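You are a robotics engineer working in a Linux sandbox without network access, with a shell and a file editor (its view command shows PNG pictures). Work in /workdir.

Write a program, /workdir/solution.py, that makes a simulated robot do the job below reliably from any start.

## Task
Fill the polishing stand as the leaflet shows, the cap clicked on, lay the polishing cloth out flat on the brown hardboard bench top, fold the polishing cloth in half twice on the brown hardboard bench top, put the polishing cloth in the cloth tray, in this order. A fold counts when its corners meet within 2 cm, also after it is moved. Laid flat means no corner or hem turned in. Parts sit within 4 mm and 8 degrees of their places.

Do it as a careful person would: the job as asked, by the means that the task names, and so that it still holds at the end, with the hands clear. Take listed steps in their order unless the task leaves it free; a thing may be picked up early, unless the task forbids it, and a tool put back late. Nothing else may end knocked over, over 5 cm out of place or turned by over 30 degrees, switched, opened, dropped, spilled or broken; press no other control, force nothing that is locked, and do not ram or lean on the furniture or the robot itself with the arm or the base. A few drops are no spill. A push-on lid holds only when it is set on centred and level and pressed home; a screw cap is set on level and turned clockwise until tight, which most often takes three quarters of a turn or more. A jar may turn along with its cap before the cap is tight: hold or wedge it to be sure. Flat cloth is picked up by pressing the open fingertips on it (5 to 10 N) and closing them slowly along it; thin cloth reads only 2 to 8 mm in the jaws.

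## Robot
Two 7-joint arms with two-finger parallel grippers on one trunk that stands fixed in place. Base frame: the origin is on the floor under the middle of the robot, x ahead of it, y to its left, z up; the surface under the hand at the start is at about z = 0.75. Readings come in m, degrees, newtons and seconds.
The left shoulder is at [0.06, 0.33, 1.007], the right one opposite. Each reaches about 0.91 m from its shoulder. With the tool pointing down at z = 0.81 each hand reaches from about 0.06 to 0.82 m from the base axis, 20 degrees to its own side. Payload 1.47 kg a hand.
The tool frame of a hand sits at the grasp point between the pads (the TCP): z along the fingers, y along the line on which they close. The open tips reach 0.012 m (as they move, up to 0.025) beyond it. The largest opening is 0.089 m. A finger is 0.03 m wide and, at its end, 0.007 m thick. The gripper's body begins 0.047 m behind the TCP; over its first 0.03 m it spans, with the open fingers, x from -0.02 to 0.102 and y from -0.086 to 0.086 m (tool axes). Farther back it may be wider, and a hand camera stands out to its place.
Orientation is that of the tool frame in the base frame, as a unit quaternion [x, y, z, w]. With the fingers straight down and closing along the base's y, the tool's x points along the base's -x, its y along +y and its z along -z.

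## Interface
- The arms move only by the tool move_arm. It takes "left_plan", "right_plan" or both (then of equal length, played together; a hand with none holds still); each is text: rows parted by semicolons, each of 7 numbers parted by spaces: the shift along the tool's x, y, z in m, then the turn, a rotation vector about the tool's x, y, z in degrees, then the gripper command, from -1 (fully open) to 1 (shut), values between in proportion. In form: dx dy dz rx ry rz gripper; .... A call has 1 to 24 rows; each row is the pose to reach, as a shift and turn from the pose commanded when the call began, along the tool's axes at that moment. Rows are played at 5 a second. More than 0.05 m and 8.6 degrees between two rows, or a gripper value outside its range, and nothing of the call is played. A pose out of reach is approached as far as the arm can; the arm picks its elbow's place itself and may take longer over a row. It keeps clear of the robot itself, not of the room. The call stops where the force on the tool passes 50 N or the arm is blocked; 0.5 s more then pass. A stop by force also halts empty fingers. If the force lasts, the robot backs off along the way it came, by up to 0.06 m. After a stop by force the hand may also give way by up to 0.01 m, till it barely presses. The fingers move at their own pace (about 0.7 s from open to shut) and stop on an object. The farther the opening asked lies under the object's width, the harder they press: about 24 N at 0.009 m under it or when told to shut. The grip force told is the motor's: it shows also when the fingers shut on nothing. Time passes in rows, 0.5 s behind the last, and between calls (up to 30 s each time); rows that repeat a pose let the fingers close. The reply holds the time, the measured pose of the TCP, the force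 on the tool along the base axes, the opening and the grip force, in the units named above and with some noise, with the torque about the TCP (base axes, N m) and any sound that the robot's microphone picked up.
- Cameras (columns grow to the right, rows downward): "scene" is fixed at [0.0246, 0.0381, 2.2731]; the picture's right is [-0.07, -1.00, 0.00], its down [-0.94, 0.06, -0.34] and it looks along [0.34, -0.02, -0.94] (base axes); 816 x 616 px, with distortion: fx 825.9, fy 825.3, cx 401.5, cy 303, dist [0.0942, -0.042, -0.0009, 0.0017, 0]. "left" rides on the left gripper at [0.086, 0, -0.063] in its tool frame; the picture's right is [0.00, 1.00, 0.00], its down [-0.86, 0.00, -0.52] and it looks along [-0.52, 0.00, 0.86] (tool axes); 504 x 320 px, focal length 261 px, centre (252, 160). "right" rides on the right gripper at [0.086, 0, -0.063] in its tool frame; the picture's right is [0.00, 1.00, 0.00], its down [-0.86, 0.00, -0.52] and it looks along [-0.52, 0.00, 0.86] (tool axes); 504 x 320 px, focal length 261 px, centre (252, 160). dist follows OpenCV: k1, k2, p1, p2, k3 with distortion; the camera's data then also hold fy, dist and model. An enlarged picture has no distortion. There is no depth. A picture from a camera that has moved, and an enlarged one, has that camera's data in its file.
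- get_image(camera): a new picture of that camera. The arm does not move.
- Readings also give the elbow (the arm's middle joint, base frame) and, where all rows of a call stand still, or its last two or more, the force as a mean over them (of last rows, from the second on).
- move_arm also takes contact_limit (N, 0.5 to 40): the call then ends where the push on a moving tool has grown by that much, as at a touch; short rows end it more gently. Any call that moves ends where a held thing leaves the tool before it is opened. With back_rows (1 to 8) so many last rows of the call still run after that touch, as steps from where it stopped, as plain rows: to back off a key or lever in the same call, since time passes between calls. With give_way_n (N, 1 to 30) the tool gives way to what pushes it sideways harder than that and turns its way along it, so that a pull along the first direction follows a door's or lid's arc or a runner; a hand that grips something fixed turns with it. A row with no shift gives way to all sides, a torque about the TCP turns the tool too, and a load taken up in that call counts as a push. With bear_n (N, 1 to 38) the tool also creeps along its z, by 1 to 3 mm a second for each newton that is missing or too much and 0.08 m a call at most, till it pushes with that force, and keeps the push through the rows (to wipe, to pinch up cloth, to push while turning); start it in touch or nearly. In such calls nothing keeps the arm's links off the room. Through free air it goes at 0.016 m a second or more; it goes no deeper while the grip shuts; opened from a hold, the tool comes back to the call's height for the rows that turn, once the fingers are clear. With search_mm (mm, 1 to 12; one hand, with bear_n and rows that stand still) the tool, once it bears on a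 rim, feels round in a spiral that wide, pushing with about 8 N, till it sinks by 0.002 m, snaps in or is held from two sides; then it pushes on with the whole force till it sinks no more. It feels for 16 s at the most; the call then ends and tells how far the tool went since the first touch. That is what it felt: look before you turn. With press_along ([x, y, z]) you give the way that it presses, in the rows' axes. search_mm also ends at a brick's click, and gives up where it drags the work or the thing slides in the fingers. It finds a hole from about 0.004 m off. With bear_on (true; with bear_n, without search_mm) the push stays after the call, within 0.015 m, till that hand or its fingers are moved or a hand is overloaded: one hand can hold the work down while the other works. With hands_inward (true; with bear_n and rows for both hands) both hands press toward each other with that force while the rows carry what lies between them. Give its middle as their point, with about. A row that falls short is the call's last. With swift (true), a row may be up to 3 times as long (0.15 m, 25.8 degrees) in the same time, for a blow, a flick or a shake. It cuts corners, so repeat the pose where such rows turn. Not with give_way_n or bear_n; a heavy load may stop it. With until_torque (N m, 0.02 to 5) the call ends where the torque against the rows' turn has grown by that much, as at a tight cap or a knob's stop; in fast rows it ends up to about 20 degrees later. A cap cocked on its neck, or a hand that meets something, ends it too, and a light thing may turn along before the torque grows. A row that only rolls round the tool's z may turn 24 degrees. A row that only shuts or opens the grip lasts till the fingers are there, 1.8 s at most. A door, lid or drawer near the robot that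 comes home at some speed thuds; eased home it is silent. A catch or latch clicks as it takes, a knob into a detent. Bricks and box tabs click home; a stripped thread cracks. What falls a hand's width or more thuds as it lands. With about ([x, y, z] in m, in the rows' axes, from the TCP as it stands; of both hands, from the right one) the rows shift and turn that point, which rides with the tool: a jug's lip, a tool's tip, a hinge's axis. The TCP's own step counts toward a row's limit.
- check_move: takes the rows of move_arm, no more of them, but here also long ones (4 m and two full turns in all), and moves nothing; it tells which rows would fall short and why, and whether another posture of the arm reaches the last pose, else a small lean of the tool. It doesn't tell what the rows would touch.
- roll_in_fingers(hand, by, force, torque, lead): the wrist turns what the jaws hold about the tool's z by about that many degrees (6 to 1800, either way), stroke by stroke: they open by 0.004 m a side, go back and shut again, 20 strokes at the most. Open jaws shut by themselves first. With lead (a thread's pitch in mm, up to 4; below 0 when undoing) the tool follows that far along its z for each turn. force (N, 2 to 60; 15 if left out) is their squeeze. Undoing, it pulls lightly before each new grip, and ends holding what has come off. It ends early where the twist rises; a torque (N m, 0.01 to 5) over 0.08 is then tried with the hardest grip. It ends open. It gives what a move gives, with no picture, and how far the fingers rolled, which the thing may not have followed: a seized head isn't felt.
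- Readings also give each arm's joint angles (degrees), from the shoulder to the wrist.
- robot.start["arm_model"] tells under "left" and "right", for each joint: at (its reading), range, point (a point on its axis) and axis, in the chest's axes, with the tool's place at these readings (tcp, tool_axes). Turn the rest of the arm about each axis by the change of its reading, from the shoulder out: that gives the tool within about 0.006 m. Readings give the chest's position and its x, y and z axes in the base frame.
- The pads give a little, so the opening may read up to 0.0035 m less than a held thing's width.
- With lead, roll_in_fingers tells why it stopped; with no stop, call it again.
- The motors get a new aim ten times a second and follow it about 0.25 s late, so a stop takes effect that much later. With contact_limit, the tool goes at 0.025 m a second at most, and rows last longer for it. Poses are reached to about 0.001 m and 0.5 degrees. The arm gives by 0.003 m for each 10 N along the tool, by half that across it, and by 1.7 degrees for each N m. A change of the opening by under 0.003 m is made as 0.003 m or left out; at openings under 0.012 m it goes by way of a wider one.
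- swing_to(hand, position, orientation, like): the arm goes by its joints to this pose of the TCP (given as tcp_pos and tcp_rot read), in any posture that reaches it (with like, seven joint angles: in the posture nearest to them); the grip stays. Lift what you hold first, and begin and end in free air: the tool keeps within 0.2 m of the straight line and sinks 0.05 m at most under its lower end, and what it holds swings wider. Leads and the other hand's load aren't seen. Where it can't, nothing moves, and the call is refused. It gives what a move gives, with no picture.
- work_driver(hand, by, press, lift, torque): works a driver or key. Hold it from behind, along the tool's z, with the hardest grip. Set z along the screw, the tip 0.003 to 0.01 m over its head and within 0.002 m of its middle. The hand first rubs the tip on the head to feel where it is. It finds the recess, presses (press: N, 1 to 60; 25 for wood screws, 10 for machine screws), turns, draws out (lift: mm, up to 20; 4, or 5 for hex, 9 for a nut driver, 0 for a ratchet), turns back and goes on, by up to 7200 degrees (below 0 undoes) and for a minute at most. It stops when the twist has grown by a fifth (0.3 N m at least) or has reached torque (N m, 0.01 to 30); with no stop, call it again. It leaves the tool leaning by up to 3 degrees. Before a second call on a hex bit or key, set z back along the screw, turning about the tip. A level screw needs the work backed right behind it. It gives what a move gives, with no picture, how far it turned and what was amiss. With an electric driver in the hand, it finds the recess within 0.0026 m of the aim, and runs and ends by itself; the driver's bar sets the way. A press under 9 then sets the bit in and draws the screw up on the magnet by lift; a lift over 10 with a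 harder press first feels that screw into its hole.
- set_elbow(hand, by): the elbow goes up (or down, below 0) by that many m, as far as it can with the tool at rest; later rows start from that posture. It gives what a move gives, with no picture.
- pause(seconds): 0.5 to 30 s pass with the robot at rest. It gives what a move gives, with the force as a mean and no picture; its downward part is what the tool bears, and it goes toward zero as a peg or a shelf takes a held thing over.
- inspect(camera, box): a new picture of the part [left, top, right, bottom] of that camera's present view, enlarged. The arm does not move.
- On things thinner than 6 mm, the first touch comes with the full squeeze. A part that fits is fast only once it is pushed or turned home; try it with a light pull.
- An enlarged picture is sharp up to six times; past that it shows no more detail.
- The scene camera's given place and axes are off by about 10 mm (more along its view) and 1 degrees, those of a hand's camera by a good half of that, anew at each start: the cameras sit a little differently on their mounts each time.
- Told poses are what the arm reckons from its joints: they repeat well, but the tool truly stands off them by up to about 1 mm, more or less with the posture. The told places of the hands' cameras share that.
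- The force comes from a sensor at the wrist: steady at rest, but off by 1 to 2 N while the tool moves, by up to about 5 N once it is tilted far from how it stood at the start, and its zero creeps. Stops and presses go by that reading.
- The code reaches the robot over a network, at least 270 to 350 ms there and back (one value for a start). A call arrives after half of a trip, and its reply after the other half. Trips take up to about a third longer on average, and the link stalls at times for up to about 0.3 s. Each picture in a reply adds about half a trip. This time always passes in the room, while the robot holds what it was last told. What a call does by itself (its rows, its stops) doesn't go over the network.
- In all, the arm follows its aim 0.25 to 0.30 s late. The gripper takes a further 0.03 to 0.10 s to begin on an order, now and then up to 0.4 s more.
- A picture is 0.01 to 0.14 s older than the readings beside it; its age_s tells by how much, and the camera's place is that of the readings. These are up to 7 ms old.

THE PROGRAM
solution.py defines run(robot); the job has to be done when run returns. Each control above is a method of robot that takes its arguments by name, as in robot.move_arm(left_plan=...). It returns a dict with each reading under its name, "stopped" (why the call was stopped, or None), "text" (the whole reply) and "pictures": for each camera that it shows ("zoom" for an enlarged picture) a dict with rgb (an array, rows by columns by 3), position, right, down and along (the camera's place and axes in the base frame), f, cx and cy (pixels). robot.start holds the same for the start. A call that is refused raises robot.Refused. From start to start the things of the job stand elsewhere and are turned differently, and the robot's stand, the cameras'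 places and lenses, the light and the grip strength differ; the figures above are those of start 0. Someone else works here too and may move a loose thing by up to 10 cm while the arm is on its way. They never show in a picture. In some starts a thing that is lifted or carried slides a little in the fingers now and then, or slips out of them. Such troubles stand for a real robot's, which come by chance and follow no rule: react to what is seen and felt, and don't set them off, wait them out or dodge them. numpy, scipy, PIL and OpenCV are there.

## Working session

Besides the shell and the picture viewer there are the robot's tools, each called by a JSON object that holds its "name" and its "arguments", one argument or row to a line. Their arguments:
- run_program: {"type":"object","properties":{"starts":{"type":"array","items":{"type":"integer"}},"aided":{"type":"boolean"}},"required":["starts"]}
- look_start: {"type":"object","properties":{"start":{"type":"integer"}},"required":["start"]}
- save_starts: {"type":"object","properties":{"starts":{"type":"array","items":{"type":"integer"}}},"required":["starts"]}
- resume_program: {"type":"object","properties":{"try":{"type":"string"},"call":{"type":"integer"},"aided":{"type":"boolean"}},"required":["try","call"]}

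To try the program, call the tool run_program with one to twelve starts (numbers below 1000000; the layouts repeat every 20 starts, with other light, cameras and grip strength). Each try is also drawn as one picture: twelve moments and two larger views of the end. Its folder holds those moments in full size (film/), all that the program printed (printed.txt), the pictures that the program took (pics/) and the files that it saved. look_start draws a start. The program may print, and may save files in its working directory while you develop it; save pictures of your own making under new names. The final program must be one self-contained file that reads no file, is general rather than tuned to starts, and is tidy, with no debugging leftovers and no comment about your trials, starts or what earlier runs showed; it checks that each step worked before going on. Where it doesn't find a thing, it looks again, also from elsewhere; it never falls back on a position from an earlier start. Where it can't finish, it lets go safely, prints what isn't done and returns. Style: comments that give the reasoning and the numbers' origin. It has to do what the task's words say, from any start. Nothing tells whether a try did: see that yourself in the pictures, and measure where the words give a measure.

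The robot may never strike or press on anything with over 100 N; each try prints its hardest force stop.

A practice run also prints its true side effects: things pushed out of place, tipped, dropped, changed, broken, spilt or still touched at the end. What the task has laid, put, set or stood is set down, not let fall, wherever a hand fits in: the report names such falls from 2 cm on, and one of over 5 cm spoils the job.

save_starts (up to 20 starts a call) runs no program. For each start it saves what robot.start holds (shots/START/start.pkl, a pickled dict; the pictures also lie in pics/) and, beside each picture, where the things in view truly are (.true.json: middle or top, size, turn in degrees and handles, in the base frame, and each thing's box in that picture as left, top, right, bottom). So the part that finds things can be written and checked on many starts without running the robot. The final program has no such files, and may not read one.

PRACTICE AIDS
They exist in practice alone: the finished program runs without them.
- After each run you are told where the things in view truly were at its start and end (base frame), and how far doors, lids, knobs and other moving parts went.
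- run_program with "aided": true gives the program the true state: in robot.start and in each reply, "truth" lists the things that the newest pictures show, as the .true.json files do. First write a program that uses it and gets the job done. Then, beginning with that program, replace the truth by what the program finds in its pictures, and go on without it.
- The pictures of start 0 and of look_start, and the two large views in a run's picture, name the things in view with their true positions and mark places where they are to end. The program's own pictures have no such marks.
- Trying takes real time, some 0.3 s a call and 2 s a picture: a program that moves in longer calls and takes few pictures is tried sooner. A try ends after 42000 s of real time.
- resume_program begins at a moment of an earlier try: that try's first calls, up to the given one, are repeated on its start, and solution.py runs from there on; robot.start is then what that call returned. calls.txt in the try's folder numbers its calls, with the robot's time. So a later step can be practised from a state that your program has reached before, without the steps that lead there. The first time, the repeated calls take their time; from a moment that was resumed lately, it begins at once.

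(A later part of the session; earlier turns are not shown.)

```bash
cd /workdir; sed -n 350,440p src/10_motion.py; cat src/35_bench.py src/50_outline.py src/60_hands.py
```

```text
                for s in np.arange(1, rows + 1) / rows:
                    plans[arm].append((p0 + s * (p1 - p0), R0 @ Rotation.from_rotvec(s * swing).as_matrix(),
                                       w0 + s * (w1 - w0)))
                last[arm] = goal[arm]
        return plans

    def follow(self, paths, step=0.04, onward=False, **options):
        """Move along paths; returns why that ended early, if it did.

        `step` is the length of a row, so five times it is the speed. An arm that
        has fallen behind is sent on from where it is. Cloth that settles in the
        fingers stops the robot as if it had lost its load; `onward` goes on after that too.
        """
        for _ in range(5):
            plans = self.rows(paths, step)
            stop, done = self.play(plans, **options)
            if not (stop == SHORT or onward and "left the tool" in (stop or "")):
                break
            paths = {arm: rows[min(done, len(rows) - 1):] for arm, rows in plans.items()}
        return stop

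    def stay(self, arms, rows, **options):
        return self.follow({arm: [(None, None, None)] * rows for arm in arms}, **options)

    def go(self, arm, p=None, R=None, width=None, step=0.04, **options):
        return self.follow({arm: [(p, R, width)]}, step, **options)

    def travel(self, goals, height=0.0, step=0.04):
        """Rise to `height` if lower, cross over and come down to {arm: (place, axes, opening)}.

        Returns what went amiss, if anything.
        """
        count = max(len(arm.route(p, R)) for arm, (p, R, _) in goals.items())
        paths = {}
        for arm, (p, R, width) in goals.items():
            top = max(height, min(arm.p[2], p[2]))
            paths[arm] = [(arm.drawn_in(at(place, max(place[2], top)), axes), axes, width if k else None)
                          for k, (place, axes) in enumerate([(arm.p, arm.R)] + arm.route(p, R, least=count))]
            paths[arm].append((p, None, None))
        stop = self.follow(paths, step)
        # Where an arm lags or has been loaded, a second, short move takes up the rest.
        if not stop and any(np.linalg.norm(arm.p - goal[0]) > 0.002 for arm, goal in goals.items()):
            stop = self.follow({arm: [goal] for arm, goal in goals.items()}, step)
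        return stop

    def set_grip(self, arm, width, rows=1, **options):
        widths = np.linspace(arm.grip, width, rows + 1)[1:]
        return self.follow({arm: [(None, None, w) for w in widths]}, **options)

    def swing(self, arm, p, R):
        """Go by the joints into the plain elbow-up posture; False if the robot refuses."""
        like = arm.posture(p, R)
        if like is None:
            return False
        try:
            self.note(self.robot.swing_to(hand=arm.name, position=[float(x) for x in p],
                                          orientation=[float(x) for x in Rotation.from_matrix(R).as_quat()],
                                          like=[float(x) for x in like]))
        except self.robot.Refused:
            return False
        return True

    def unwind(self, arm):
        """Rows let the elbow wander; once it is far round, swing back to the plain posture up high."""
        if abs(arm.joints[2]) > 75 or abs(arm.joints[4]) > 120:
            xy = arm.shoulder + [0.36, 0.0]
            self.travel({arm: (at(xy, 1.08), arm.R, None)}, 1.08)
            self.swing(arm, at(xy, 1.09), tool(0))

    def park(self, arm):
        """Hold a hand high up before its shoulder, out of the other's way."""
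        p = at(arm.shoulder * [1, 1.35] + [0.32, 0.0], 1.08)
        if self.travel({arm: (p, tool(0), OPEN)}, p[2], ROW_STEP):
            self.swing(arm, p, tool(0))

    def views_from(self, arm, poses, height):
        views = []
        for p, R in poses:
            self.travel({arm: (p, R, OPEN)}, height, ROW_STEP)
            views.append(self.look(arm))
        return views

    def pause(self, seconds=0.5):
        self.note(self.robot.pause(seconds=seconds))

    def look(self, arm):
        picture = self.robot.get_image(camera=arm.name)["pictures"][arm.name]
        view = View(picture, arm.mount, arm.width, arm.bench)
        if arm.bench is None:
            arm.bench = view.bench
        return view
# ----------------------------------------------------------------------------
# The bench
# ----------------------------------------------------------------------------

BENCH_HEIGHT = 0.75     # "about", says the description; calibration refines it
LEAFLET_HEIGHT = 0.27


def largest_patch(mask):
    count, labels, stats, _ = cv2.connectedComponentsWithStats(mask)
    return (labels == 1 + stats[1:, cv2.CC_STAT_AREA].argmax()).astype(np.uint8) if count > 1 else mask


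def opened(mask, cells):
    return cv2.morphologyEx(mask.astype(np.uint8), cv2.MORPH_OPEN, np.ones((cells, cells), np.uint8))


class Bench:
    """The bench top's height and outline, and the leaflet that stands on it."""

    def __init__(self):
        self.z = BENCH_HEIGHT
        self.chart = Chart([0.12, -0.7], [1.0, 0.95], 0.002)
        self.seen = np.zeros(self.chart.shape, np.uint8)
        self.top, self.inland = self.seen, None
        self.behind = np.zeros_like(self.seen)
        self.leaflet = np.zeros((0, 3))

    def add(self, views):
        """Widen the known top by what these views show of it; the top is convex."""
        self.seen = self.seen | largest_patch(opened(votes(views, "bench", self.chart, self.z) > 0.6, 9))
        if not self.seen.any():
            raise Trouble("the bench was not found")
        self.top = cv2.fillConvexPoly(np.zeros_like(self.seen), cv2.convexHull(cv2.findNonZero(self.seen)), 1)
        self.inland = cv2.distanceTransform(np.pad(self.top, 1), cv2.DIST_L2, 5)[1:-1, 1:-1] * self.chart.cell

    def margin(self, xy):
        """How far the outermost of these places is from the bench's edge."""
        return self.chart.lookup(self.inland, np.reshape(xy, (-1, 2))).min()

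    @property
    def clear(self):
        """The part of the top on which things may lie: all but the leaflet's place."""
        return self.top * (1 - self.behind)

    def find_leaflet(self, views, stand):
        """All views agree on the leaflet's white only along its foot, whence it leans back 1 in 2."""
        beyond = self.chart.points(0)[..., 0] > stand.T[0, 3] + 0.06
        white = largest_patch(opened((votes(views, "white", self.chart, self.z) > 0.6) * self.top * beyond, 5))
        # Failing that, all behind the stand is kept out of.
        foot = stand.T[:2, 3] + np.array([[0.08, -0.3], [0.08, 0.26]])
        if white.any():
            hull = self.chart.place(cv2.approxPolyDP(cv2.convexHull(cv2.findNonZero(white)), 3, True)[:, 0])
            edges = [np.array(sorted(edge, key=lambda xy: xy[1])) for edge in zip(hull, np.roll(hull, 1, axis=0))]
            edges = [edge for edge in edges if 0.35 < edge[1, 1] - edge[0, 1] < 0.46]
            foot = min(edges, key=lambda edge: edge[:, 0].sum(), default=foot)
        along = unit(foot[1] - foot[0])
        ends, back = foot + np.outer([-0.015, 0.015], along), -left_of(along)
        log("leaflet", foot.ravel())  #D
        self.leaflet = np.array([at(xy + back * height / 2, self.z + height) for xy in np.linspace(*ends, 45)
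                                 for height in np.arange(0, LEAFLET_HEIGHT, 0.01)])
        area = self.chart.pixel(np.r_[ends - 0.004 * back, ends[::-1] + back]).round().astype(np.int32)
        self.behind = cv2.fillConvexPoly(np.zeros_like(self.seen), area, 1)
# ----------------------------------------------------------------------------
# The cloth as the cameras see it
# ----------------------------------------------------------------------------

SIDE = 0.312            # of the square cloth's outline when it lies flat, m
THICKNESS = 0.002


class Corner:
    """A pointed place of the outline.

    `before` and `after` are the directions of the two edges away from it, going
    anticlockwise; `flaw` tells how unlike a true corner of the cloth it is, and
    `way` how far round the outline it lies.
    """

    def __init__(self, xy, before, after, flaw, way):
        self.xy, self.before, self.after, self.flaw, self.way = xy, before, after, flaw, way
        self.inward = unit(before + after)


class Outline:
    """The cloth's footprint: what all views agree to be yellow at the bench's level."""

    def __init__(self, views, chart, z):
        self.chart, self.views = chart, views
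        points = chart.points(z + THICKNESS)
        seen = sum(view.sample(view.clear, points) for view in views)
        other = sum(view.sample((1 - view.mask("yellow")) * view.clear, points) for view in views)
        yellow = ((seen > 0.9) & (other < 0.5 * np.maximum(1, seen - 1))).astype(np.uint8)
        yellow = cv2.morphologyEx(yellow, cv2.MORPH_CLOSE, np.ones((3, 3), np.uint8))
        contours, _ = cv2.findContours(yellow, cv2.RETR_EXTERNAL, cv2.CHAIN_APPROX_NONE)
        contour = max(contours, key=cv2.contourArea, default=np.zeros((1, 1, 2), np.int32))
        self.area = cv2.contourArea(contour) * chart.cell ** 2
        self.share = self.area / SIDE ** 2
        self.mask = cv2.drawContours(np.zeros_like(yellow), [contour], -1, 1, -1)
        self.points = chart.place(contour[:, 0])
        if cv2.contourArea(self.points.astype(np.float32), True) < 0:
            self.points = self.points[::-1]
        self.length = cv2.arcLength(contour, True) * chart.cell
        self.middle = chart.low + np.array(ndimage.center_of_mass(self.mask)) * chart.cell
        self.whole = bool(np.all(seen[cv2.dilate(self.mask, np.ones((5, 5), np.uint8)) > 0] > 0.9))

    @cached_property
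    def corners(self):
        """The places where two straight edges meet at about a right angle, anticlockwise."""
        way = np.r_[0, np.cumsum(np.linalg.norm(np.diff(self.points, axis=0), axis=1))]
        points = np.array([np.interp(np.arange(0, way[-1], 0.002), way, axis) for axis in self.points.T]).T
        found = []
        for k in range(len(points)):
            sides = [points[(k + sense * np.arange(3, 19)) % len(points)] for sense in (-1, 1)]
            lines = [np.linalg.svd(side - side.mean(axis=0))[2][0] for side in sides]
            before, after = [line * np.sign(line @ (side[-1] - side[0])) for line, side in zip(lines, sides)]
            angle, xy, flaw = wrap(heading(before) - heading(after)), points[k], 99.0
            if 20 < angle < 140:
                s = np.linalg.solve(np.c_[before, -after], sides[1].mean(axis=0) - sides[0].mean(axis=0))[0]
                point = sides[0].mean(axis=0) + s * before
                bent = sum(np.std((side - point) @ left_of(line)) for side, line in zip(sides, lines))
                blunt = np.linalg.norm(point - xy)
                xy, flaw = point if blunt < 0.005 else xy, abs(angle - 88) / 25 + bent / 0.002 + blunt / 0.004
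            found.append(Corner(xy, before, after, flaw, 0.002 * k))
        least = ndimage.minimum_filter1d([corner.flaw for corner in found], 21, mode="wrap")
        return [corner for corner, best in zip(found, least) if corner.flaw == best < 99]

    @cached_property
    def quad(self):
        """The four corners that span the largest area, anticlockwise."""
        hull = cv2.approxPolyDP(cv2.convexHull((1000 * self.points).astype(np.float32)), 1.5, True)[:, 0] / 1000
        fours = hull[list(itertools.combinations(range(len(hull)), 4))] if len(hull) > 3 else self.box[None]
        a, b = fours[:, 2] - fours[:, 0], fours[:, 3] - fours[:, 1]
        areas = a[:, 0] * b[:, 1] - a[:, 1] * b[:, 0]
        best = np.abs(areas).argmax()
        quad = fours[best][::1 if areas[best] > 0 else -1].astype(float)
        # The picture blunts a corner; where its edges meet is truer.
        return np.array([next((corner.xy for corner in self.corners if np.linalg.norm(corner.xy - xy) < 0.006), xy)
                         for xy in quad])

    @property
    def sides(self):
        return np.linalg.norm(self.quad - np.roll(self.quad, -1, axis=0), axis=1)

    @property
    def diagonals(self):
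        return np.linalg.norm(self.quad[:2] - self.quad[2:], axis=1)

    @property
    def waviness(self):
        """How far the outline strays from the straight lines between its four corners."""
        quad = (1000 * self.quad).astype(np.float32)
        return max(abs(cv2.pointPolygonTest(quad, (float(x), float(y)), True)) for x, y in 1000 * self.points[::3]) / 1000

    @cached_property
    def box(self):
        """The corners of the least rectangle round the outline."""
        return cv2.boxPoints(cv2.minAreaRect((1000 * self.points).astype(np.float32))).astype(float) / 1000

    def axes(self, near):
        """Middle of that rectangle, its axis nearest to a direction, and its size along and across that."""
        u, v = sorted((self.box[1] - self.box[0], self.box[2] - self.box[1]), key=lambda e: -abs(unit(e) @ near))
        return self.box.mean(axis=0), unit(u) * np.sign(u @ near), np.linalg.norm(u), np.linalg.norm(v)

    def depth(self, xy):
        """How far inside the outline a place lies; below zero outside."""
        return cv2.pointPolygonTest((1000 * self.points).astype(np.float32), (1000.0 * xy[0], 1000.0 * xy[1]), True) / 1000

    def gap(self, toward):
        """How far the cloth stays from the box's corner in a direction; 0 if it has a sharp corner there."""
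        middle = self.box.mean(axis=0)
        apex = max(self.box, key=lambda xy: unit(xy - middle) @ direction(toward))
        tip = max(self.points, key=lambda xy: xy @ direction(toward))
        sharp = any(corner.flaw < 2.0 and np.linalg.norm(corner.xy - tip) < 0.007 for corner in self.corners)
        gap = -self.depth(apex)
        # The picture's blur and a slight curl blunt a corner by up to 8 mm.
        return 0.0 if sharp or gap < 0.008 else gap

    def is_flat(self, slack):
        """A corner turned in by as little as 15 mm bends the outline by 20; a fold takes area and length."""
        return (self.whole and self.share > 0.965 and self.waviness < slack
                and np.abs(self.sides - SIDE).max() < slack + 0.003
                and np.abs(self.diagonals - math.sqrt(2) * SIDE).max() < slack + 0.005)

    def is_folded(self, times):
        """Whether the outline is the half or the quarter of the square that folds with meeting corners give."""
        short, long = sorted(self.axes(X)[2:])
        return (self.whole and abs(self.share * 2 ** times - 1.03) < 0.09
                and short < 0.172 and long < (0.335 if times == 1 else 0.178))

    def extent(self, origin, toward):
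        """How far the cloth reaches from a point on it, measured over a finger's width."""
        offsets = self.points - origin
        return (offsets[np.abs(offsets @ left_of(toward)) < 0.015] @ toward).max(initial=0.0)

    def differs(self, view, xy, z):
        """The shares of the cloth and of the bare bench round a place that a new view shows otherwise."""
        offsets = np.stack(np.mgrid[-0.06:0.061:0.003, -0.06:0.061:0.003], -1)
        points = np.dstack([xy + offsets, np.full(offsets.shape[:2], z + THICKNESS)])
        was, now = self.chart.lookup(self.mask, points[..., :2]) > 0.5, view.sample(view.mask("yellow"), points) > 0.5
        seen = view.sees(points)
        return (seen & was & ~now).sum() / max(seen.sum(), 1), (seen & ~was & now).sum() / max(seen.sum(), 1)
# ----------------------------------------------------------------------------
# Two hands on the cloth
# ----------------------------------------------------------------------------

PRESS = 7.0             # N on the open fingertips for a pinch: the middle of what the task advises
SLIDE = 3.0             # N on shut fingertips to slide the cloth: it clings to them far more than to the bench
ONE_LAYER = 0.0012      # a pinch of one layer reads 2 to 3 mm, an empty one 0
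CROSSING = 0.14         # fingertips over the bench on the way: above the capped bottle
POISED = 0.075          # and before they go down: above a heap of cloth


class Stance:
    """Both hands' places as figures that can be blended without the hands crossing.

    middle: between the fingertips; height: theirs over the bench; angle: the turn of the
    line from right to left, 0 when they are side by side; half: half their distance;
    yaws and pitches: of the left and the right tool, the yaws not wrapped.
    """

    def __init__(self, middle, height, angle, half, yaws, pitches=(0.0, 0.0)):
        self.middle, self.height, self.angle, self.half = np.array(middle, float), height, angle, half
        self.yaws, self.pitches = np.array(yaws, float), np.array(pitches, float)

    @classmethod
    def on(cls, left, right, yaws=(0.0, 0.0)):
        return cls((left + right) / 2, 0.0, wrap(heading(left - right) - 90), np.linalg.norm(left - right) / 2, yaws)

    def but(self, **changes):
        return Stance(**{**vars(self), **changes})

    def turned(self, by, middle):
        return self.but(middle=middle, angle=self.angle + by, yaws=self.yaws + by)

    def toward(self, other, share):
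        return Stance(**{name: value + share * (vars(other)[name] - value) for name, value in vars(self).items()})

    @property
    def spots(self):
        return [self.middle + side * self.half * direction(self.angle + 90) for side in (1, -1)]


def blended(stances, count=4):
    return [a.toward(b, (k + 1) / count) for a, b in zip(stances, stances[1:]) for k in range(count)]


class Hands:
    """The moves that all work on the cloth is made of."""

    def __init__(self, rig, bench, obstacles):
        self.rig, self.bench, self.z = rig, bench, bench.z
        self.arms = rig.arms
        self.obstacles = obstacles

    def poses(self, stance, opening=0.0):
        return {arm: arm.leaning(at(xy, self.z + stance.height), tool(yaw, pitch), opening)
                for arm, xy, yaw, pitch in zip(self.arms, stance.spots, stance.yaws, stance.pitches)}

    def room(self, p, R, opening):
        return clearance(hand_boxes(opening), p, R, self.obstacles)

    def pitch_for(self, arm, xy, yaw, opening, start=0.0):
        """The least pitch with which a hand can press both fingertips on a spot, or None.

        Only pitch keeps the two tips level, so no other lean will do for a pinch.
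        """
        across = direction(yaw + 90) * (opening / 2 + 0.007)
        if abs(yaw - arm.azimuth(xy)) > 150 or self.bench.margin([xy + across, xy - across]) < 0.008:
            return None
        for pitch in start + np.array([0, 6, -6, 12, -12, 18, -18]):
            R = tool(yaw, pitch)
            p = at(xy, self.z) - tip_reach(opening) * R[:, 2]
            if min(self.room(p, R, opening), self.room(p + 0.03 * UP, R, opening)) > 0.006 and arm.bends(p, R):
                return pitch
        return None

    def allows(self, stances, opening=0.0):
        """Whether the hands can take these stances, clear of each other and of all that stands about."""
        if any(abs(yaw - arm.azimuth(xy)) > 152 for stance in stances
               for arm, xy, yaw in zip(self.arms, stance.spots, stance.yaws)):
            return False
        for stance in stances:
            poses = self.poses(stance, opening)
            left, right = [arm.spheres(p, R, opening) for arm, (p, R) in poses.items()]
            if left is None or right is None or any(self.room(p, R, opening) < 0.004 for p, R in poses.values()):
                return False
            if (spatial.distance.cdist(left[:, :3], right[:, :3]) - left[:, 3:] - right[:, 3]).min() < 0.012:
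                return False
        return True

    def approach(self, grip):
        """The way from side by side to just over a grip; the hands turn before they close in."""
        wide = grip.but(height=CROSSING, half=max(grip.half, 0.13))
        return blended([Stance(grip.middle, 0.25, 0.0, 0.15, (0, 0)), wide], 3) + [
            grip.but(height=CROSSING - 0.02), grip.but(height=POISED)]

    def can_take(self, grip, opening=0.0):
        return self.allows([grip] + self.approach(grip)[::-1], opening)

    def glide(self, stances, step=0.03, opening=None):
        ways = [self.poses(stance, opening or 0.0) for stance in stances]
        return self.rig.follow({arm: [(*poses[arm], opening) for poses in ways] for arm in self.arms}, step, onward=True)

    def shift(self, moves, step=0.015, **options):
        """Move {arm: [(shift, opening), ...]} from where the hands are, without turning."""
        return self.rig.follow({arm: [(arm.p + shift, None, opening) for shift, opening in way]
                                for arm, way in moves.items()}, step, onward=True, **options)

    def land(self, spots, force):
        """Bring the fingertips down on {arm: xy} and let them bear; False if they meet something hard first."""
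        moves = {}
        for arm, xy in spots.items():
            sink = lowest(finger_boxes(arm.width), arm.p, arm.R) - self.z - 0.012
            moves[arm] = [(at(xy - arm.tip[:2], -sink), None)]
        stop = self.shift(moves, 0.01)
        if stop or any(np.linalg.norm(arm.force) > 12 for arm in spots):
            log("   no landing", stop, *[arm.force for arm in spots])  #D
            return False
        self.rig.stay(spots, 6, onward=True, bear_n=force)
        return True

    def slide(self, stances, step=0.014):
        """Move bearing fingertips through stances; where a hand leans, its lowest edge keeps its height."""
        fingers, ways = finger_boxes(0.0), [self.poses(stance) for stance in stances]
        paths = {}
        for arm in self.arms:
            level = lowest(fingers, arm.p, arm.R)
            paths[arm] = [(at(p, level - lowest(fingers, at(p, 0), R)), R, None) for p, R in (way[arm] for way in ways)]
        return self.rig.follow(paths, step, onward=True, bear_n=SLIDE)

    def pinch(self, spots, force=PRESS):
        """Press the open fingertips on {arm: xy} and close them slowly; returns the hands that hold cloth."""
        if not self.land(spots, force):
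            return []
        log("   landed", *["%s h %.1f F %.0f" % (a.name[0], 1000 * (a.tip[2] - self.z), a.force[2]) for a in spots])  #D
        self.rig.follow({arm: [(None, None, opening) for opening in np.linspace(arm.grip, 0, 7)[1:]] for arm in spots},
                        onward=True, bear_n=force)
        log("   pinch", *["%s w %.1f" % (a.name[0], a.width * 1000) for a in spots])  #D
        return [arm for arm in spots if arm.width > ONE_LAYER]

    def hold(self, least=ONE_LAYER):
        return all(arm.width > least for arm in self.arms)

    def unpinch(self, opening):
        """Undo a pinch: open again while pressing, which draws the pleat out."""
        if self.land({arm: arm.tip[:2] for arm in self.arms}, SLIDE):
            self.rig.follow({arm: [(None, None, w) for w in np.linspace(arm.grip, opening, 7)[1:]] for arm in self.arms},
                            onward=True, bear_n=PRESS)
        self.withdraw(self.arms, opening)

    def withdraw(self, arms, opening=None):
        """Open, if asked to, and draw the fingers out upward."""
        if opening is not None and any(arm.grip < opening - 0.003 for arm in arms):
            self.shift({arm: [(0.003 * UP, (arm.grip + opening) / 2)] + [(0.004 * UP, opening)] * 2 for arm in arms})
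        paths = {}
        for arm in arms:
            back = arm.p - 0.03 * arm.R[:, 2]
            paths[arm] = [(back, None, None), (arm.drawn_in(back + 0.05 * UP, arm.R), None, None)]
        self.rig.follow(paths, 0.02, onward=True)

    def stretch(self, most):
        """Draw the hands apart until the cloth between them is taut; returns half their distance."""
        left, right = self.arms
        apart = unit(at(left.p - right.p, 0))
        for _ in range(4):
            gap, pull = np.linalg.norm(left.tip - right.tip), (right.force - left.force) @ apart / 2
            # The wrists' force readings are good to about a newton.
            if gap > most - 0.002 or pull > 1.25:
                break
            self.shift({left: [(apart * (most - gap) / 2, None)], right: [(apart * (gap - most) / 2, None)]},
                       0.004, contact_limit=1.5)
        gap, pull = np.linalg.norm(left.tip - right.tip), (right.force - left.force) @ apart / 2
        log("   taut at %.0f pull %.1f w %.1f %.1f" % (1000 * gap, pull, 1000 * left.width, 1000 * right.width))  #D
        # Each newton of pull has stretched cloth and arms by about a millimetre.
        return (gap - 0.001 * max(pull, 0)) / 2
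```

```bash
cd /workdir; cat src/70_cloth.py src/74_fold.py src/76_stow.py src/90_run.py
```

```text
# ----------------------------------------------------------------------------
# The cloth's place of work
# ----------------------------------------------------------------------------

# Camera x, y from the stand's, yaw and pitch for looking over the right arm's side.
TRAY_SURVEY = [(0.42, -0.35, 60, 25), (0.50, -0.45, 95, 10), (0.56, -0.45, 15, 38), (0.47, -0.60, 0, 27),
               (0.54, -0.75, -25, 38), (0.50, -0.75, -70, 10)]


class Workplace:
    """The free part of the bench between the stand and the tray, and the cloth on it."""

    def __init__(self, rig, bench, stand, standing):
        self.rig, self.bench, self.z = rig, bench, bench.z
        self.left, self.right = rig.arms
        self.stand, self.standing = stand, standing
        self.hands = Hands(rig, bench, standing)
        self.tray = self.fixtures = self.site = None

    def begin(self):
        """Calibrate the right camera, find the tray and choose where to work."""
        self.rig.park(self.left)
        self.search_tray()
        self.choose_site()

    def search_tray(self):
        for turned in (0, 15, -15):
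            views = self.rig.views_from(self.right, [
                camera_pose([x, self.stand.T[1, 3] + y, self.z + SURVEY_HEIGHT - 0.04 * (k % 2)], yaw + turned, pitch)
                for k, (x, y, yaw, pitch) in enumerate(TRAY_SURVEY)], self.z + 0.25)
            mount, _, agreed = fit_mount(views, self.z, 0.0003)
            log("right mount", mount, agreed)  #D
            if agreed >= 30:
                self.right.mount = mount
            for view in views:
                view.correct(self.right.mount)
            self.bench.add(views)
            if self.find_tray(views):
                return
        raise Trouble("the tray was not found")

    def look_at_tray(self):
        """Find the tray anew, as it may have been moved; returns the outline of the cloth in or near it."""
        self.rig.park(self.left)
        for _ in range(2):
            centre = self.tray.T[:2, 3]
            views = self.rig.views_from(self.right, [
                camera_pose(at(centre + side * 0.06 * Y - 0.02 * X, self.z + 0.4), 0, 27) for side in (1, -1)], self.z + 0.2)
            if self.find_tray(views):
                break
            self.search_tray()
        return Outline(views, Chart(centre - 0.42, centre + 0.42, 0.001), self.z + TRAY_FLOOR)

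    def beyond_tray(self, points):
        """How far places lie outside the tray's floor; below zero inside."""
        return np.abs((points - self.tray.T[:2, 3]) @ self.tray.T[:2, :2]).max(axis=-1) - (TRAY_HALF - 0.004)

    def find_tray(self, views):
        beside = self.bench.chart.points(0)[..., 1] < self.stand.T[1, 3] - 0.3
        T, rating = find_fixture(TRAY, [view.besides("yellow") for view in views],
                                 self.bench.chart, self.z, self.bench.top * beside)
        log("tray", T[:2, 3], heading(T[:, 0]), rating)  #D
        if rating > 0.25:
            self.tray = Thing(TRAY, T)
            walls = [polyline(rectangle([0, 0], half, half, z), 0.004)[0]
                     for half in (TRAY_HALF, TRAY_HALF - 0.004) for z in np.linspace(0.002, TRAY_TOP, 6)]
            walls = moved(T, np.concatenate(walls))
            self.hands.obstacles = np.concatenate([self.standing, walls])
            self.fixtures = spatial.cKDTree(np.concatenate([self.stand.cloud, walls])[:, :2])
        return rating > 0.25

    def choose_site(self):
        """The middle of the square in which the flat cloth has the most room and is best within reach."""
        things = [self.stand.cloud[::5], self.tray.cloud[::20], self.bench.leaflet[self.bench.leaflet[:, 2] < self.z + 0.02]]

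        def merit(xy):
            corners = rectangle(xy, SIDE / 2, SIDE / 2, 0)[:, :2]
            reach = [np.linalg.norm(corner - arm.shoulder) for corner, arm in
                     zip(corners, (self.right, self.right, self.left, self.left))]
            stand, tray, leaflet = [np.abs(points[:, :2] - xy).max(axis=1).min() - SIDE / 2 for points in things]
            margins = np.array([self.bench.margin(corners) - 0.015, stand - 0.005, tray, leaflet + 0.01,
                                min(reach) - 0.19, 0.77 - max(reach)])
            return -np.exp(-margins / 0.015).sum()

        middle = self.stand.T[:2, 3] + [-0.09, -0.335]
        self.site = max((middle + offset for offset in itertools.product(np.arange(-0.05, 0.06, 0.01),
                                                                         np.arange(-0.06, 0.06, 0.005))), key=merit)
        log("site", self.site, self.site - middle, merit(self.site))  #D

    @property
    def edge(self):
        """The x of the bench's front edge."""
        return next(x for x in np.arange(self.site[0], 0, -0.002) if self.bench.margin([x, self.site[1]]) < 0.002)

    def look(self, centre=None, z=None):
        """The cloth's outline from both hands' cameras; they move if it is not all in view."""
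        centre = first = self.site if centre is None else centre
        for aside in (None, (0, 0), (0, -0.15), (0, 0.15), (0.1, 0), (0, 0)):
            self.rig.travel({arm: (*camera_pose(at(centre + side * 0.14 * Y, self.z + 0.45), 0, 24), OPEN)
                             for arm, side in ((self.left, 1), (self.right, -1))}, self.z + CROSSING + 0.03, ROW_STEP)
            outline = Outline([self.rig.look(arm) for arm in self.rig.arms],
                              Chart(centre - 0.42, centre + 0.42, 0.001), z or self.z)
            found = outline.area > 0.08 * SIDE ** 2
            if found and (outline.whole or aside is not None):
                return outline
            centre = np.clip(outline.middle, first - 0.15, first + 0.15) if found else first + (aside or 0)
        raise Trouble("the cloth was not found")

    def in_place(self, outline, spots):
        """Whether the cloth still lies under the hands as it was seen; someone may have moved it."""
        arm = max(spots, key=lambda arm: arm is self.right)
        lost, gained = outline.differs(self.rig.look(arm), spots[arm], self.z)
        log("   differs %.2f %.2f" % (lost, gained))  #D
        return lost < 0.15

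    def poise(self, outline, stance, opening):
        """Go over a stance; returns {arm: xy} to come down on, or nothing if the cloth is not there."""
        spots = dict(zip(self.rig.arms, stance.spots))
        stop = self.hands.glide(self.hands.approach(stance), 0.04, opening)
        log("   poised", stop) if stop else None  #D
        return spots if not stop and self.in_place(outline, spots) else {}

    def run_up(self, last, toward, longest):
        """How far behind the hands' last stance hanging cloth can come down on the bare bench."""
        hem = np.linspace(*last.but(half=last.half + 0.03).spots, 20)
        for far in np.arange(longest, 0, -0.005):
            line = hem - far * toward
            if self.bench.margin(line) > 0.01 and self.fixtures.query(line)[0].min() > 0.005:
                return far
        return 0.0

    def steer(self, outline, start, way):
        """Slide the cloth under two fingertips so that `start` on it passes the way's (place, turn) pairs.

        The cloth is stiff enough in its plane to follow as a whole. False if the hands cannot do it.
        """
        hands, total = self.hands, way[-1][1]
        grips = []
        for angle, ahead, half, outward in itertools.product(range(-90, 91, 15), (0.035, 0.0, 0.07), (0.09, 0.06), (0, 90)):
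            # Pressing on the far half leaves the near hem free to pass over the bench's edge.
            grip = Stance(start + ahead * direction(-total), 0.0, angle, half, (angle + outward, angle - outward))
            if min(outline.depth(xy) for xy in grip.spots) > 0.015 and (outward or half > 0.08):
                grips.append((abs(angle + total / 2) + 500 * abs(ahead - 0.035) + 1000 * (0.09 - half) + outward / 3, grip))
        for _, grip in sorted(grips, key=lambda entry: entry[0])[:40]:
            stances = [grip.turned(by, xy + spun(grip.middle - start, by)) for xy, by in way]
            if self.bench.margin([s.spots for s in stances]) > 0.022 and hands.allows(stances) and hands.can_take(grip):
                break
        else:
            log("  no way to steer")  #D
            return False
        log("  steer by %.0f angle %.0f half %.2f" % (total, grip.angle, grip.half), grip.yaws, grip.middle - start)  #D
        spots = self.poise(outline, grip, 0.0)
        if spots and hands.land(spots, SLIDE):
            stop = hands.slide(blended([grip] + stances, 2))
            log("   slid", stop, self.left.force, self.right.force)  #D
        hands.withdraw(self.rig.arms)
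        return True

    def recentre(self, outline, by=0.0):
        return self.steer(outline, outline.middle, [((outline.middle + self.site) / 2, by / 2), (self.site, by)])

    def swivel(self, outline, by):
        """Turn the folded cloth under one hand's open fingertips, and slide it to the site."""
        rig, hands, start = self.rig, self.hands, outline.middle
        arm = min(rig.arms, key=lambda arm: np.linalg.norm(self.site - arm.shoulder))
        short = min(outline.box[1] - outline.box[0], outline.box[2] - outline.box[1], key=np.linalg.norm)
        easy = arm.azimuth(start) - by / 2
        yaw = easy + wrap(heading(short) - easy, 180)
        rig.park(rig.other(arm))
        rig.travel({arm: (at(start, self.z + POISED), tool(yaw), OPEN)}, self.z + CROSSING)
        if self.in_place(outline, {arm: start}) and hands.land({arm: start}, 2 * SLIDE):
            stop = rig.follow({arm: [(at(self.site, arm.p[2]), tool(yaw + by), None)]}, 0.008, onward=True, bear_n=2 * SLIDE)
            log("   swivelled", arm.name, stop, arm.force)  #D
        hands.withdraw([arm])
# ----------------------------------------------------------------------------
# Folding the cloth
# ----------------------------------------------------------------------------

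LAY_FOLDED = [(0.23, 0.165), (0.23, 0.145), (0.15, 0.11), (0.03, 0.035), (0.0, 0.016)]     # like LAY_OPEN


class Fold:
    """How a fold is made.

    opening, force: of the pinch; grasp: the least that it reads when it has all layers;
    inset: of the fingers' middle from the cloth's edge. Laid to one side, the upper half
    takes the inner bend and comes out longer, which pinching off the middle by `bias` makes up for.
    lays: for each angle of the hands, the direction to lay the cloth down in and what that costs.
    """

    def __init__(self, opening, force, grasp, inset, bias, lays):
        self.opening, self.force, self.grasp, self.inset, self.bias, self.lays = opening, force, grasp, inset, bias, lays


# The first crease ends up pointing away from the robot, so that the hands are side by side for the second.
FIRST = Fold(0.05, PRESS, ONE_LAYER, 0.019, 0.0055, {-90: (-90, 0), 90: (-90, 0), -75: (-75, 0), 60: (-120, 20), 45: (-135, 30)})
SECOND = Fold(0.075, 10.0, 0.0034, 0.022, 0.007, {0: (180, 30), 15: (195, 20), 30: (210, 10), 45: (225, 0)})


class Folder:
    """Folds by pinching both ends of a middle line, lifting so that the halves hang, and laying them to one side."""

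    def __init__(self, place):
        self.place, self.hands, self.rig = place, place.hands, place.rig
        self.crease = -X                   # where the last crease lies, seen from the cloth's middle

    def plans(self, outline, fold):
        """Costs, grips, the hands' lean and their last angle."""
        quad = outline.quad
        middles = (quad + np.roll(quad, -1, axis=0)) / 2
        for k, sides in itertools.product(range(4), itertools.product((90, -90), repeat=2)):
            middle, along = (middles[k] + middles[k - 2]) / 2, unit(middles[k] - middles[k - 2])
            # The second crease runs across the cloth, between its long sides.
            if fold is SECOND and outline.sides[k] < outline.sides[k - 1]:
                continue
            grip = Stance.on(*[middle + sense * along * (outline.extent(middle, sense * along) - fold.inset)
                               for sense in (1, -1)])
            grip = grip.but(yaws=grip.angle + np.array(sides))
            hands = list(zip(self.rig.arms, grip.spots, grip.yaws))
            twist = sum(abs(yaw - arm.azimuth(xy)) for arm, xy, yaw in hands)
            stretch = max(0.0, *(np.linalg.norm(xy - arm.shoulder) - 0.68 for arm, xy, _ in hands))
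            # Leaning helps where the wrists would come too close to each other or to a forearm.
            for angle, lean in itertools.product(fold.lays, (0, -3, -7, 12)):
                if abs(grip.angle) < 120 and abs(angle - grip.angle) < 100:
                    toward, cost = fold.lays[angle]
                    bias = fold.bias * direction(toward - angle + grip.angle)
                    yield (cost + twist / 5 + 600 * stretch + abs(angle - grip.angle) + 4 * abs(lean),
                           grip.but(middle=grip.middle - bias), lean, angle)

    def plan(self, outline, fold):
        """The grip, the stances that lay the cloth down and their direction; None if there is no way."""
        hands, place = self.hands, self.place
        for _, grip, lean, angle in sorted(self.plans(outline, fold), key=lambda plan: plan[0]):
            pitches = [hands.pitch_for(arm, xy, yaw, fold.opening, lean)
                       for arm, xy, yaw in zip(self.rig.arms, grip.spots, grip.yaws)]
            if None in pitches:
                continue
            grip, toward = grip.but(pitches=pitches), direction(fold.lays[angle][0])
            last = grip.turned(angle - grip.angle, place.site + 0.06 * toward)
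            start = place.run_up(last, toward, LAY_FOLDED[0][0])
            lay = [last.but(middle=last.middle - min(far, start) * toward, height=height) for far, height in LAY_FOLDED]
            lay = blended([grip.but(height=0.17), lay[0]], 3) + lay[1:]
            if start > 0.16 and hands.can_take(grip, fold.opening) and hands.allows(lay):
                log("  fold angle %.0f to %.0f start %.3f" % (grip.angle, angle, start), grip.yaws, grip.pitches, *grip.spots)  #D
                return grip, lay, toward
        log("  no way to fold")  #D
        return None

    def fold(self, outline, fold):
        """One attempt at a fold; the next look tells what came of it."""
        hands, plan = self.hands, self.plan(outline, fold)
        if plan is None:
            long = max(outline.box[1] - outline.box[0], outline.box[2] - outline.box[1], key=np.linalg.norm)
            self.place.recentre(outline, -wrap(heading(long), 90 if fold is FIRST else 180))
            return
        grip, lay, toward = plan
        self.crease = toward
        spots = self.place.poise(outline, grip, fold.opening)
        if not spots:
            return hands.withdraw(self.rig.arms)
        hands.pinch(spots, fold.force)
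        if hands.hold(fold.grasp):
            hands.glide([grip.but(height=0.03), grip.but(height=0.06)], 0.012)
            log("   lifted", *[arm.width for arm in self.rig.arms])  #D
        if not hands.hold(fold.grasp - 0.0004):
            return hands.unpinch(fold.opening)
        hands.glide([grip.but(height=0.17)], 0.015)
        half = hands.stretch(2 * grip.half + 0.008)
        stop = hands.glide([stance.but(half=half) for stance in lay], 0.018)
        log("   laid", stop, *[arm.width for arm in self.rig.arms])  #D
        # The trailing fingers stay while the grip opens, then push the standing crease over as they leave.
        hands.shift({arm: [(at(0.015 * toward, 0.002), 0.03), (at(0.03 * toward, 0.004), None),
                           (at(0.06 * toward, 0.004), None)] for arm in self.rig.arms}, 0.01)
        hands.withdraw(self.rig.arms)
# ----------------------------------------------------------------------------
# Putting the cloth in the tray
# ----------------------------------------------------------------------------

SCOOP_LEAN = 25         # degrees: one finger goes under the crease, the other comes down on top
SCOOP_OPENING = 0.05
ALL_LAYERS = 0.0045     # four layers read 6 mm and more


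class Stower:
    """Takes the folded cloth by its last crease, which holds all layers, and tows it over the tray's wall."""

    def __init__(self, place):
        self.place, self.hands, self.rig, self.z = place, place.hands, place.rig, place.z
        self.arm = place.right

    def pose(self, xy, yaw, height, lean, spin, opening):
        """The tool's pose with the inner edge of its lower fingertip at a place, and the wrist toward `yaw`."""
        R = turn(at(direction(yaw + 90), 0), lean) @ tool(yaw + spin)
        lower = R[:, 1] * np.sign(R[:2, 1] @ direction(yaw))
        tip = at(xy, self.z + height + 0.007 * math.sin(math.radians(lean)))
        return tip - lower * opening / 2 - tip_reach(opening) * R[:, 2], R

    def trail(self, start, yaw):
        """Places, headings, heights and leans for fingertips that tow the cloth into the tray, as a car tows a trailer."""
        tray = self.place.tray.T
        centre = tray[:2, 3]
        axis = max((direction(heading(tray[:, 0]) + 90 * k) for k in range(4)), key=lambda axis: axis @ (centre - start))
        goal = centre + 0.062 * axis
        gate = centre - min(0.16, 0.7 * (centre - start) @ axis) * axis
        share = np.linspace(0, 1, 200)[:, None]
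        handles = [start, start + 0.05 * direction(yaw), gate, gate, goal]
        path = sum(math.comb(4, k) * share ** k * (1 - share) ** (4 - k) * handle for k, handle in enumerate(handles))
        axle, way, gone = start - 0.11 * direction(yaw), [], 0.0
        for before, xy in zip(path, path[1:]):
            axle, gone = xy + 0.11 * unit(axle - xy), gone + np.linalg.norm(xy - before)
            left = np.linalg.norm(goal - xy)
            # The hand straightens up at the end, or its links would come down on the far wall.
            way.append((xy, heading(xy - axle), min(0.075, 0.004 + 1.2 * gone, TRAY_FLOOR + 0.006 + 0.6 * left),
                        min(SCOOP_LEAN, 10 + 200 * left)))
        return way[3::8] + way[-1:]

    def stow(self, outline, crease):
        """One attempt; False if it has left the cloth where it was.

        `crease` is about the direction from the cloth's middle to its last crease.
        """
        rig, arm, hands = self.rig, self.arm, self.hands
        middle, out, _, _ = outline.axes(crease)
        edge = middle + out * outline.extent(middle, out)
        before, under = edge + 0.008 * out, edge - 0.012 * out
        way = self.trail(under, heading(out))
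        spin = min((90, -90), key=lambda spin: max(abs(wrap(yaw + spin - arm.azimuth(xy))) for xy, yaw, *_ in way))

        def pose(xy, height, opening=SCOOP_OPENING):
            return *self.pose(xy, heading(out), height, SCOOP_LEAN, spin, opening), opening

        rig.park(self.place.left)
        rig.travel({arm: pose(before, 0.06)}, self.z + CROSSING, ROW_STEP)
        if not self.place.in_place(outline, {arm: edge}):
            return False
        rig.go(arm, *pose(before, 0.008), step=0.01)
        rig.go(arm, *pose(before, -0.004), step=0.002, contact_limit=2)
        height = arm.p[2] - pose(before, 0)[0][2] + 0.0006
        rig.follow({arm: [pose(before, height), pose(under, height)]}, 0.008, onward=True)
        rig.follow({arm: [pose(under, height, opening) for opening in np.linspace(SCOOP_OPENING, 0.01, 7)[1:]]
                    + [(*pose(under, height, 0.008)[:2], 0.0)] * 2}, onward=True)
        log("  scoop h %.1f w %.1f" % (1000 * height, 1000 * arm.width))  #D
        held = arm.width > ALL_LAYERS
        if held:
            stop = rig.follow({arm: [(*self.pose(*point, spin, 0.006), 0.0) for point in way]}, 0.012, onward=True)
            log("  trailed", stop, arm.width)  #D
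        hands.shift({arm: [(at(0.008 * direction(heading(-arm.R[:, 2])), 0), 0.022)] * 2}, 0.005)
        hands.withdraw([arm])
        return held
# ----------------------------------------------------------------------------
# The job
# ----------------------------------------------------------------------------


def fold_twice(place, folder, outline):
    """Fold the flat cloth twice; returns its outline then, or None if it has to be laid out anew."""
    for times, fold in ((1, FIRST), (2, SECOND)):
        for _ in range(4):
            folder.fold(outline, fold)
            outline = place.look()
            # A pinch that has missed leaves the cloth as it was.
            if not (outline.is_flat(0.011) if times == 1 else outline.is_folded(1)):
                break
        if not outline.is_folded(times):
            return None
    return outline


def put_away(place, crease):
    """Put the folded cloth in the tray; False if it has come unfolded or lies on the wall."""
    for _ in range(4):
        place.look_at_tray()
        outline = place.look()
        if not outline.is_folded(2):
            break
        if Stower(place).stow(outline, crease):
            outline = place.look_at_tray()
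            return outline.is_folded(2) and place.beyond_tray(outline.points).max() < 0.006
    return False


def do_cloth(place, steps):
    """Lay out, fold and put away; whatever goes wrong on the way, it is begun again from the flat cloth."""
    spreader, folder = Spreader(place), Folder(place)
    for _ in range(4):
        steps[:] = ["laying the cloth flat", "folding it", "putting it in the tray"]
        outline = spreader.flatten()
        del steps[0]
        if fold_twice(place, folder, outline):
            del steps[0]
            if put_away(place, folder.crease):
                del steps[0]
                return
    raise Trouble("the cloth does not stay folded")


def clear_hands(rig):
    """Set down whatever a hand still holds, and take both up out of the way."""
    for arm in rig.arms:
        if arm.grip < 0.002 < arm.width:
            rig.go(arm, at(arm.p, BENCH_HEIGHT), step=0.005, contact_limit=3)
            rig.set_grip(arm, min(arm.width + 0.02, OPEN), 2)
        rig.go(arm, arm.drawn_in(at(arm.p, max(arm.p[2], BENCH_HEIGHT + 0.2)), arm.R), step=0.02)
    for arm in rig.arms:
        rig.park(arm)


def run(robot):
    rig, bench = Rig(robot), Bench()
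    steps = ["filling the stand", "laying the cloth flat", "folding it", "putting it in the tray"]
    try:
        rig.swing(rig.right, at(rig.right.shoulder + [0.29, -0.02], 1.1), tool(0))
        kit = Kit(rig, bench)
        kit.begin()
        Filler(kit).fill()
        kit.cloth = np.zeros((0, 3))
        place = Workplace(rig, bench, kit.stand, kit.obstacles(None))
        del steps[0]
        place.begin()
        do_cloth(place, steps)
    except (Trouble, robot.Refused) as trouble:
        print("Stopped because %s. Not done: %s." % (trouble, ", ".join(steps)))
    clear_hands(rig)
```

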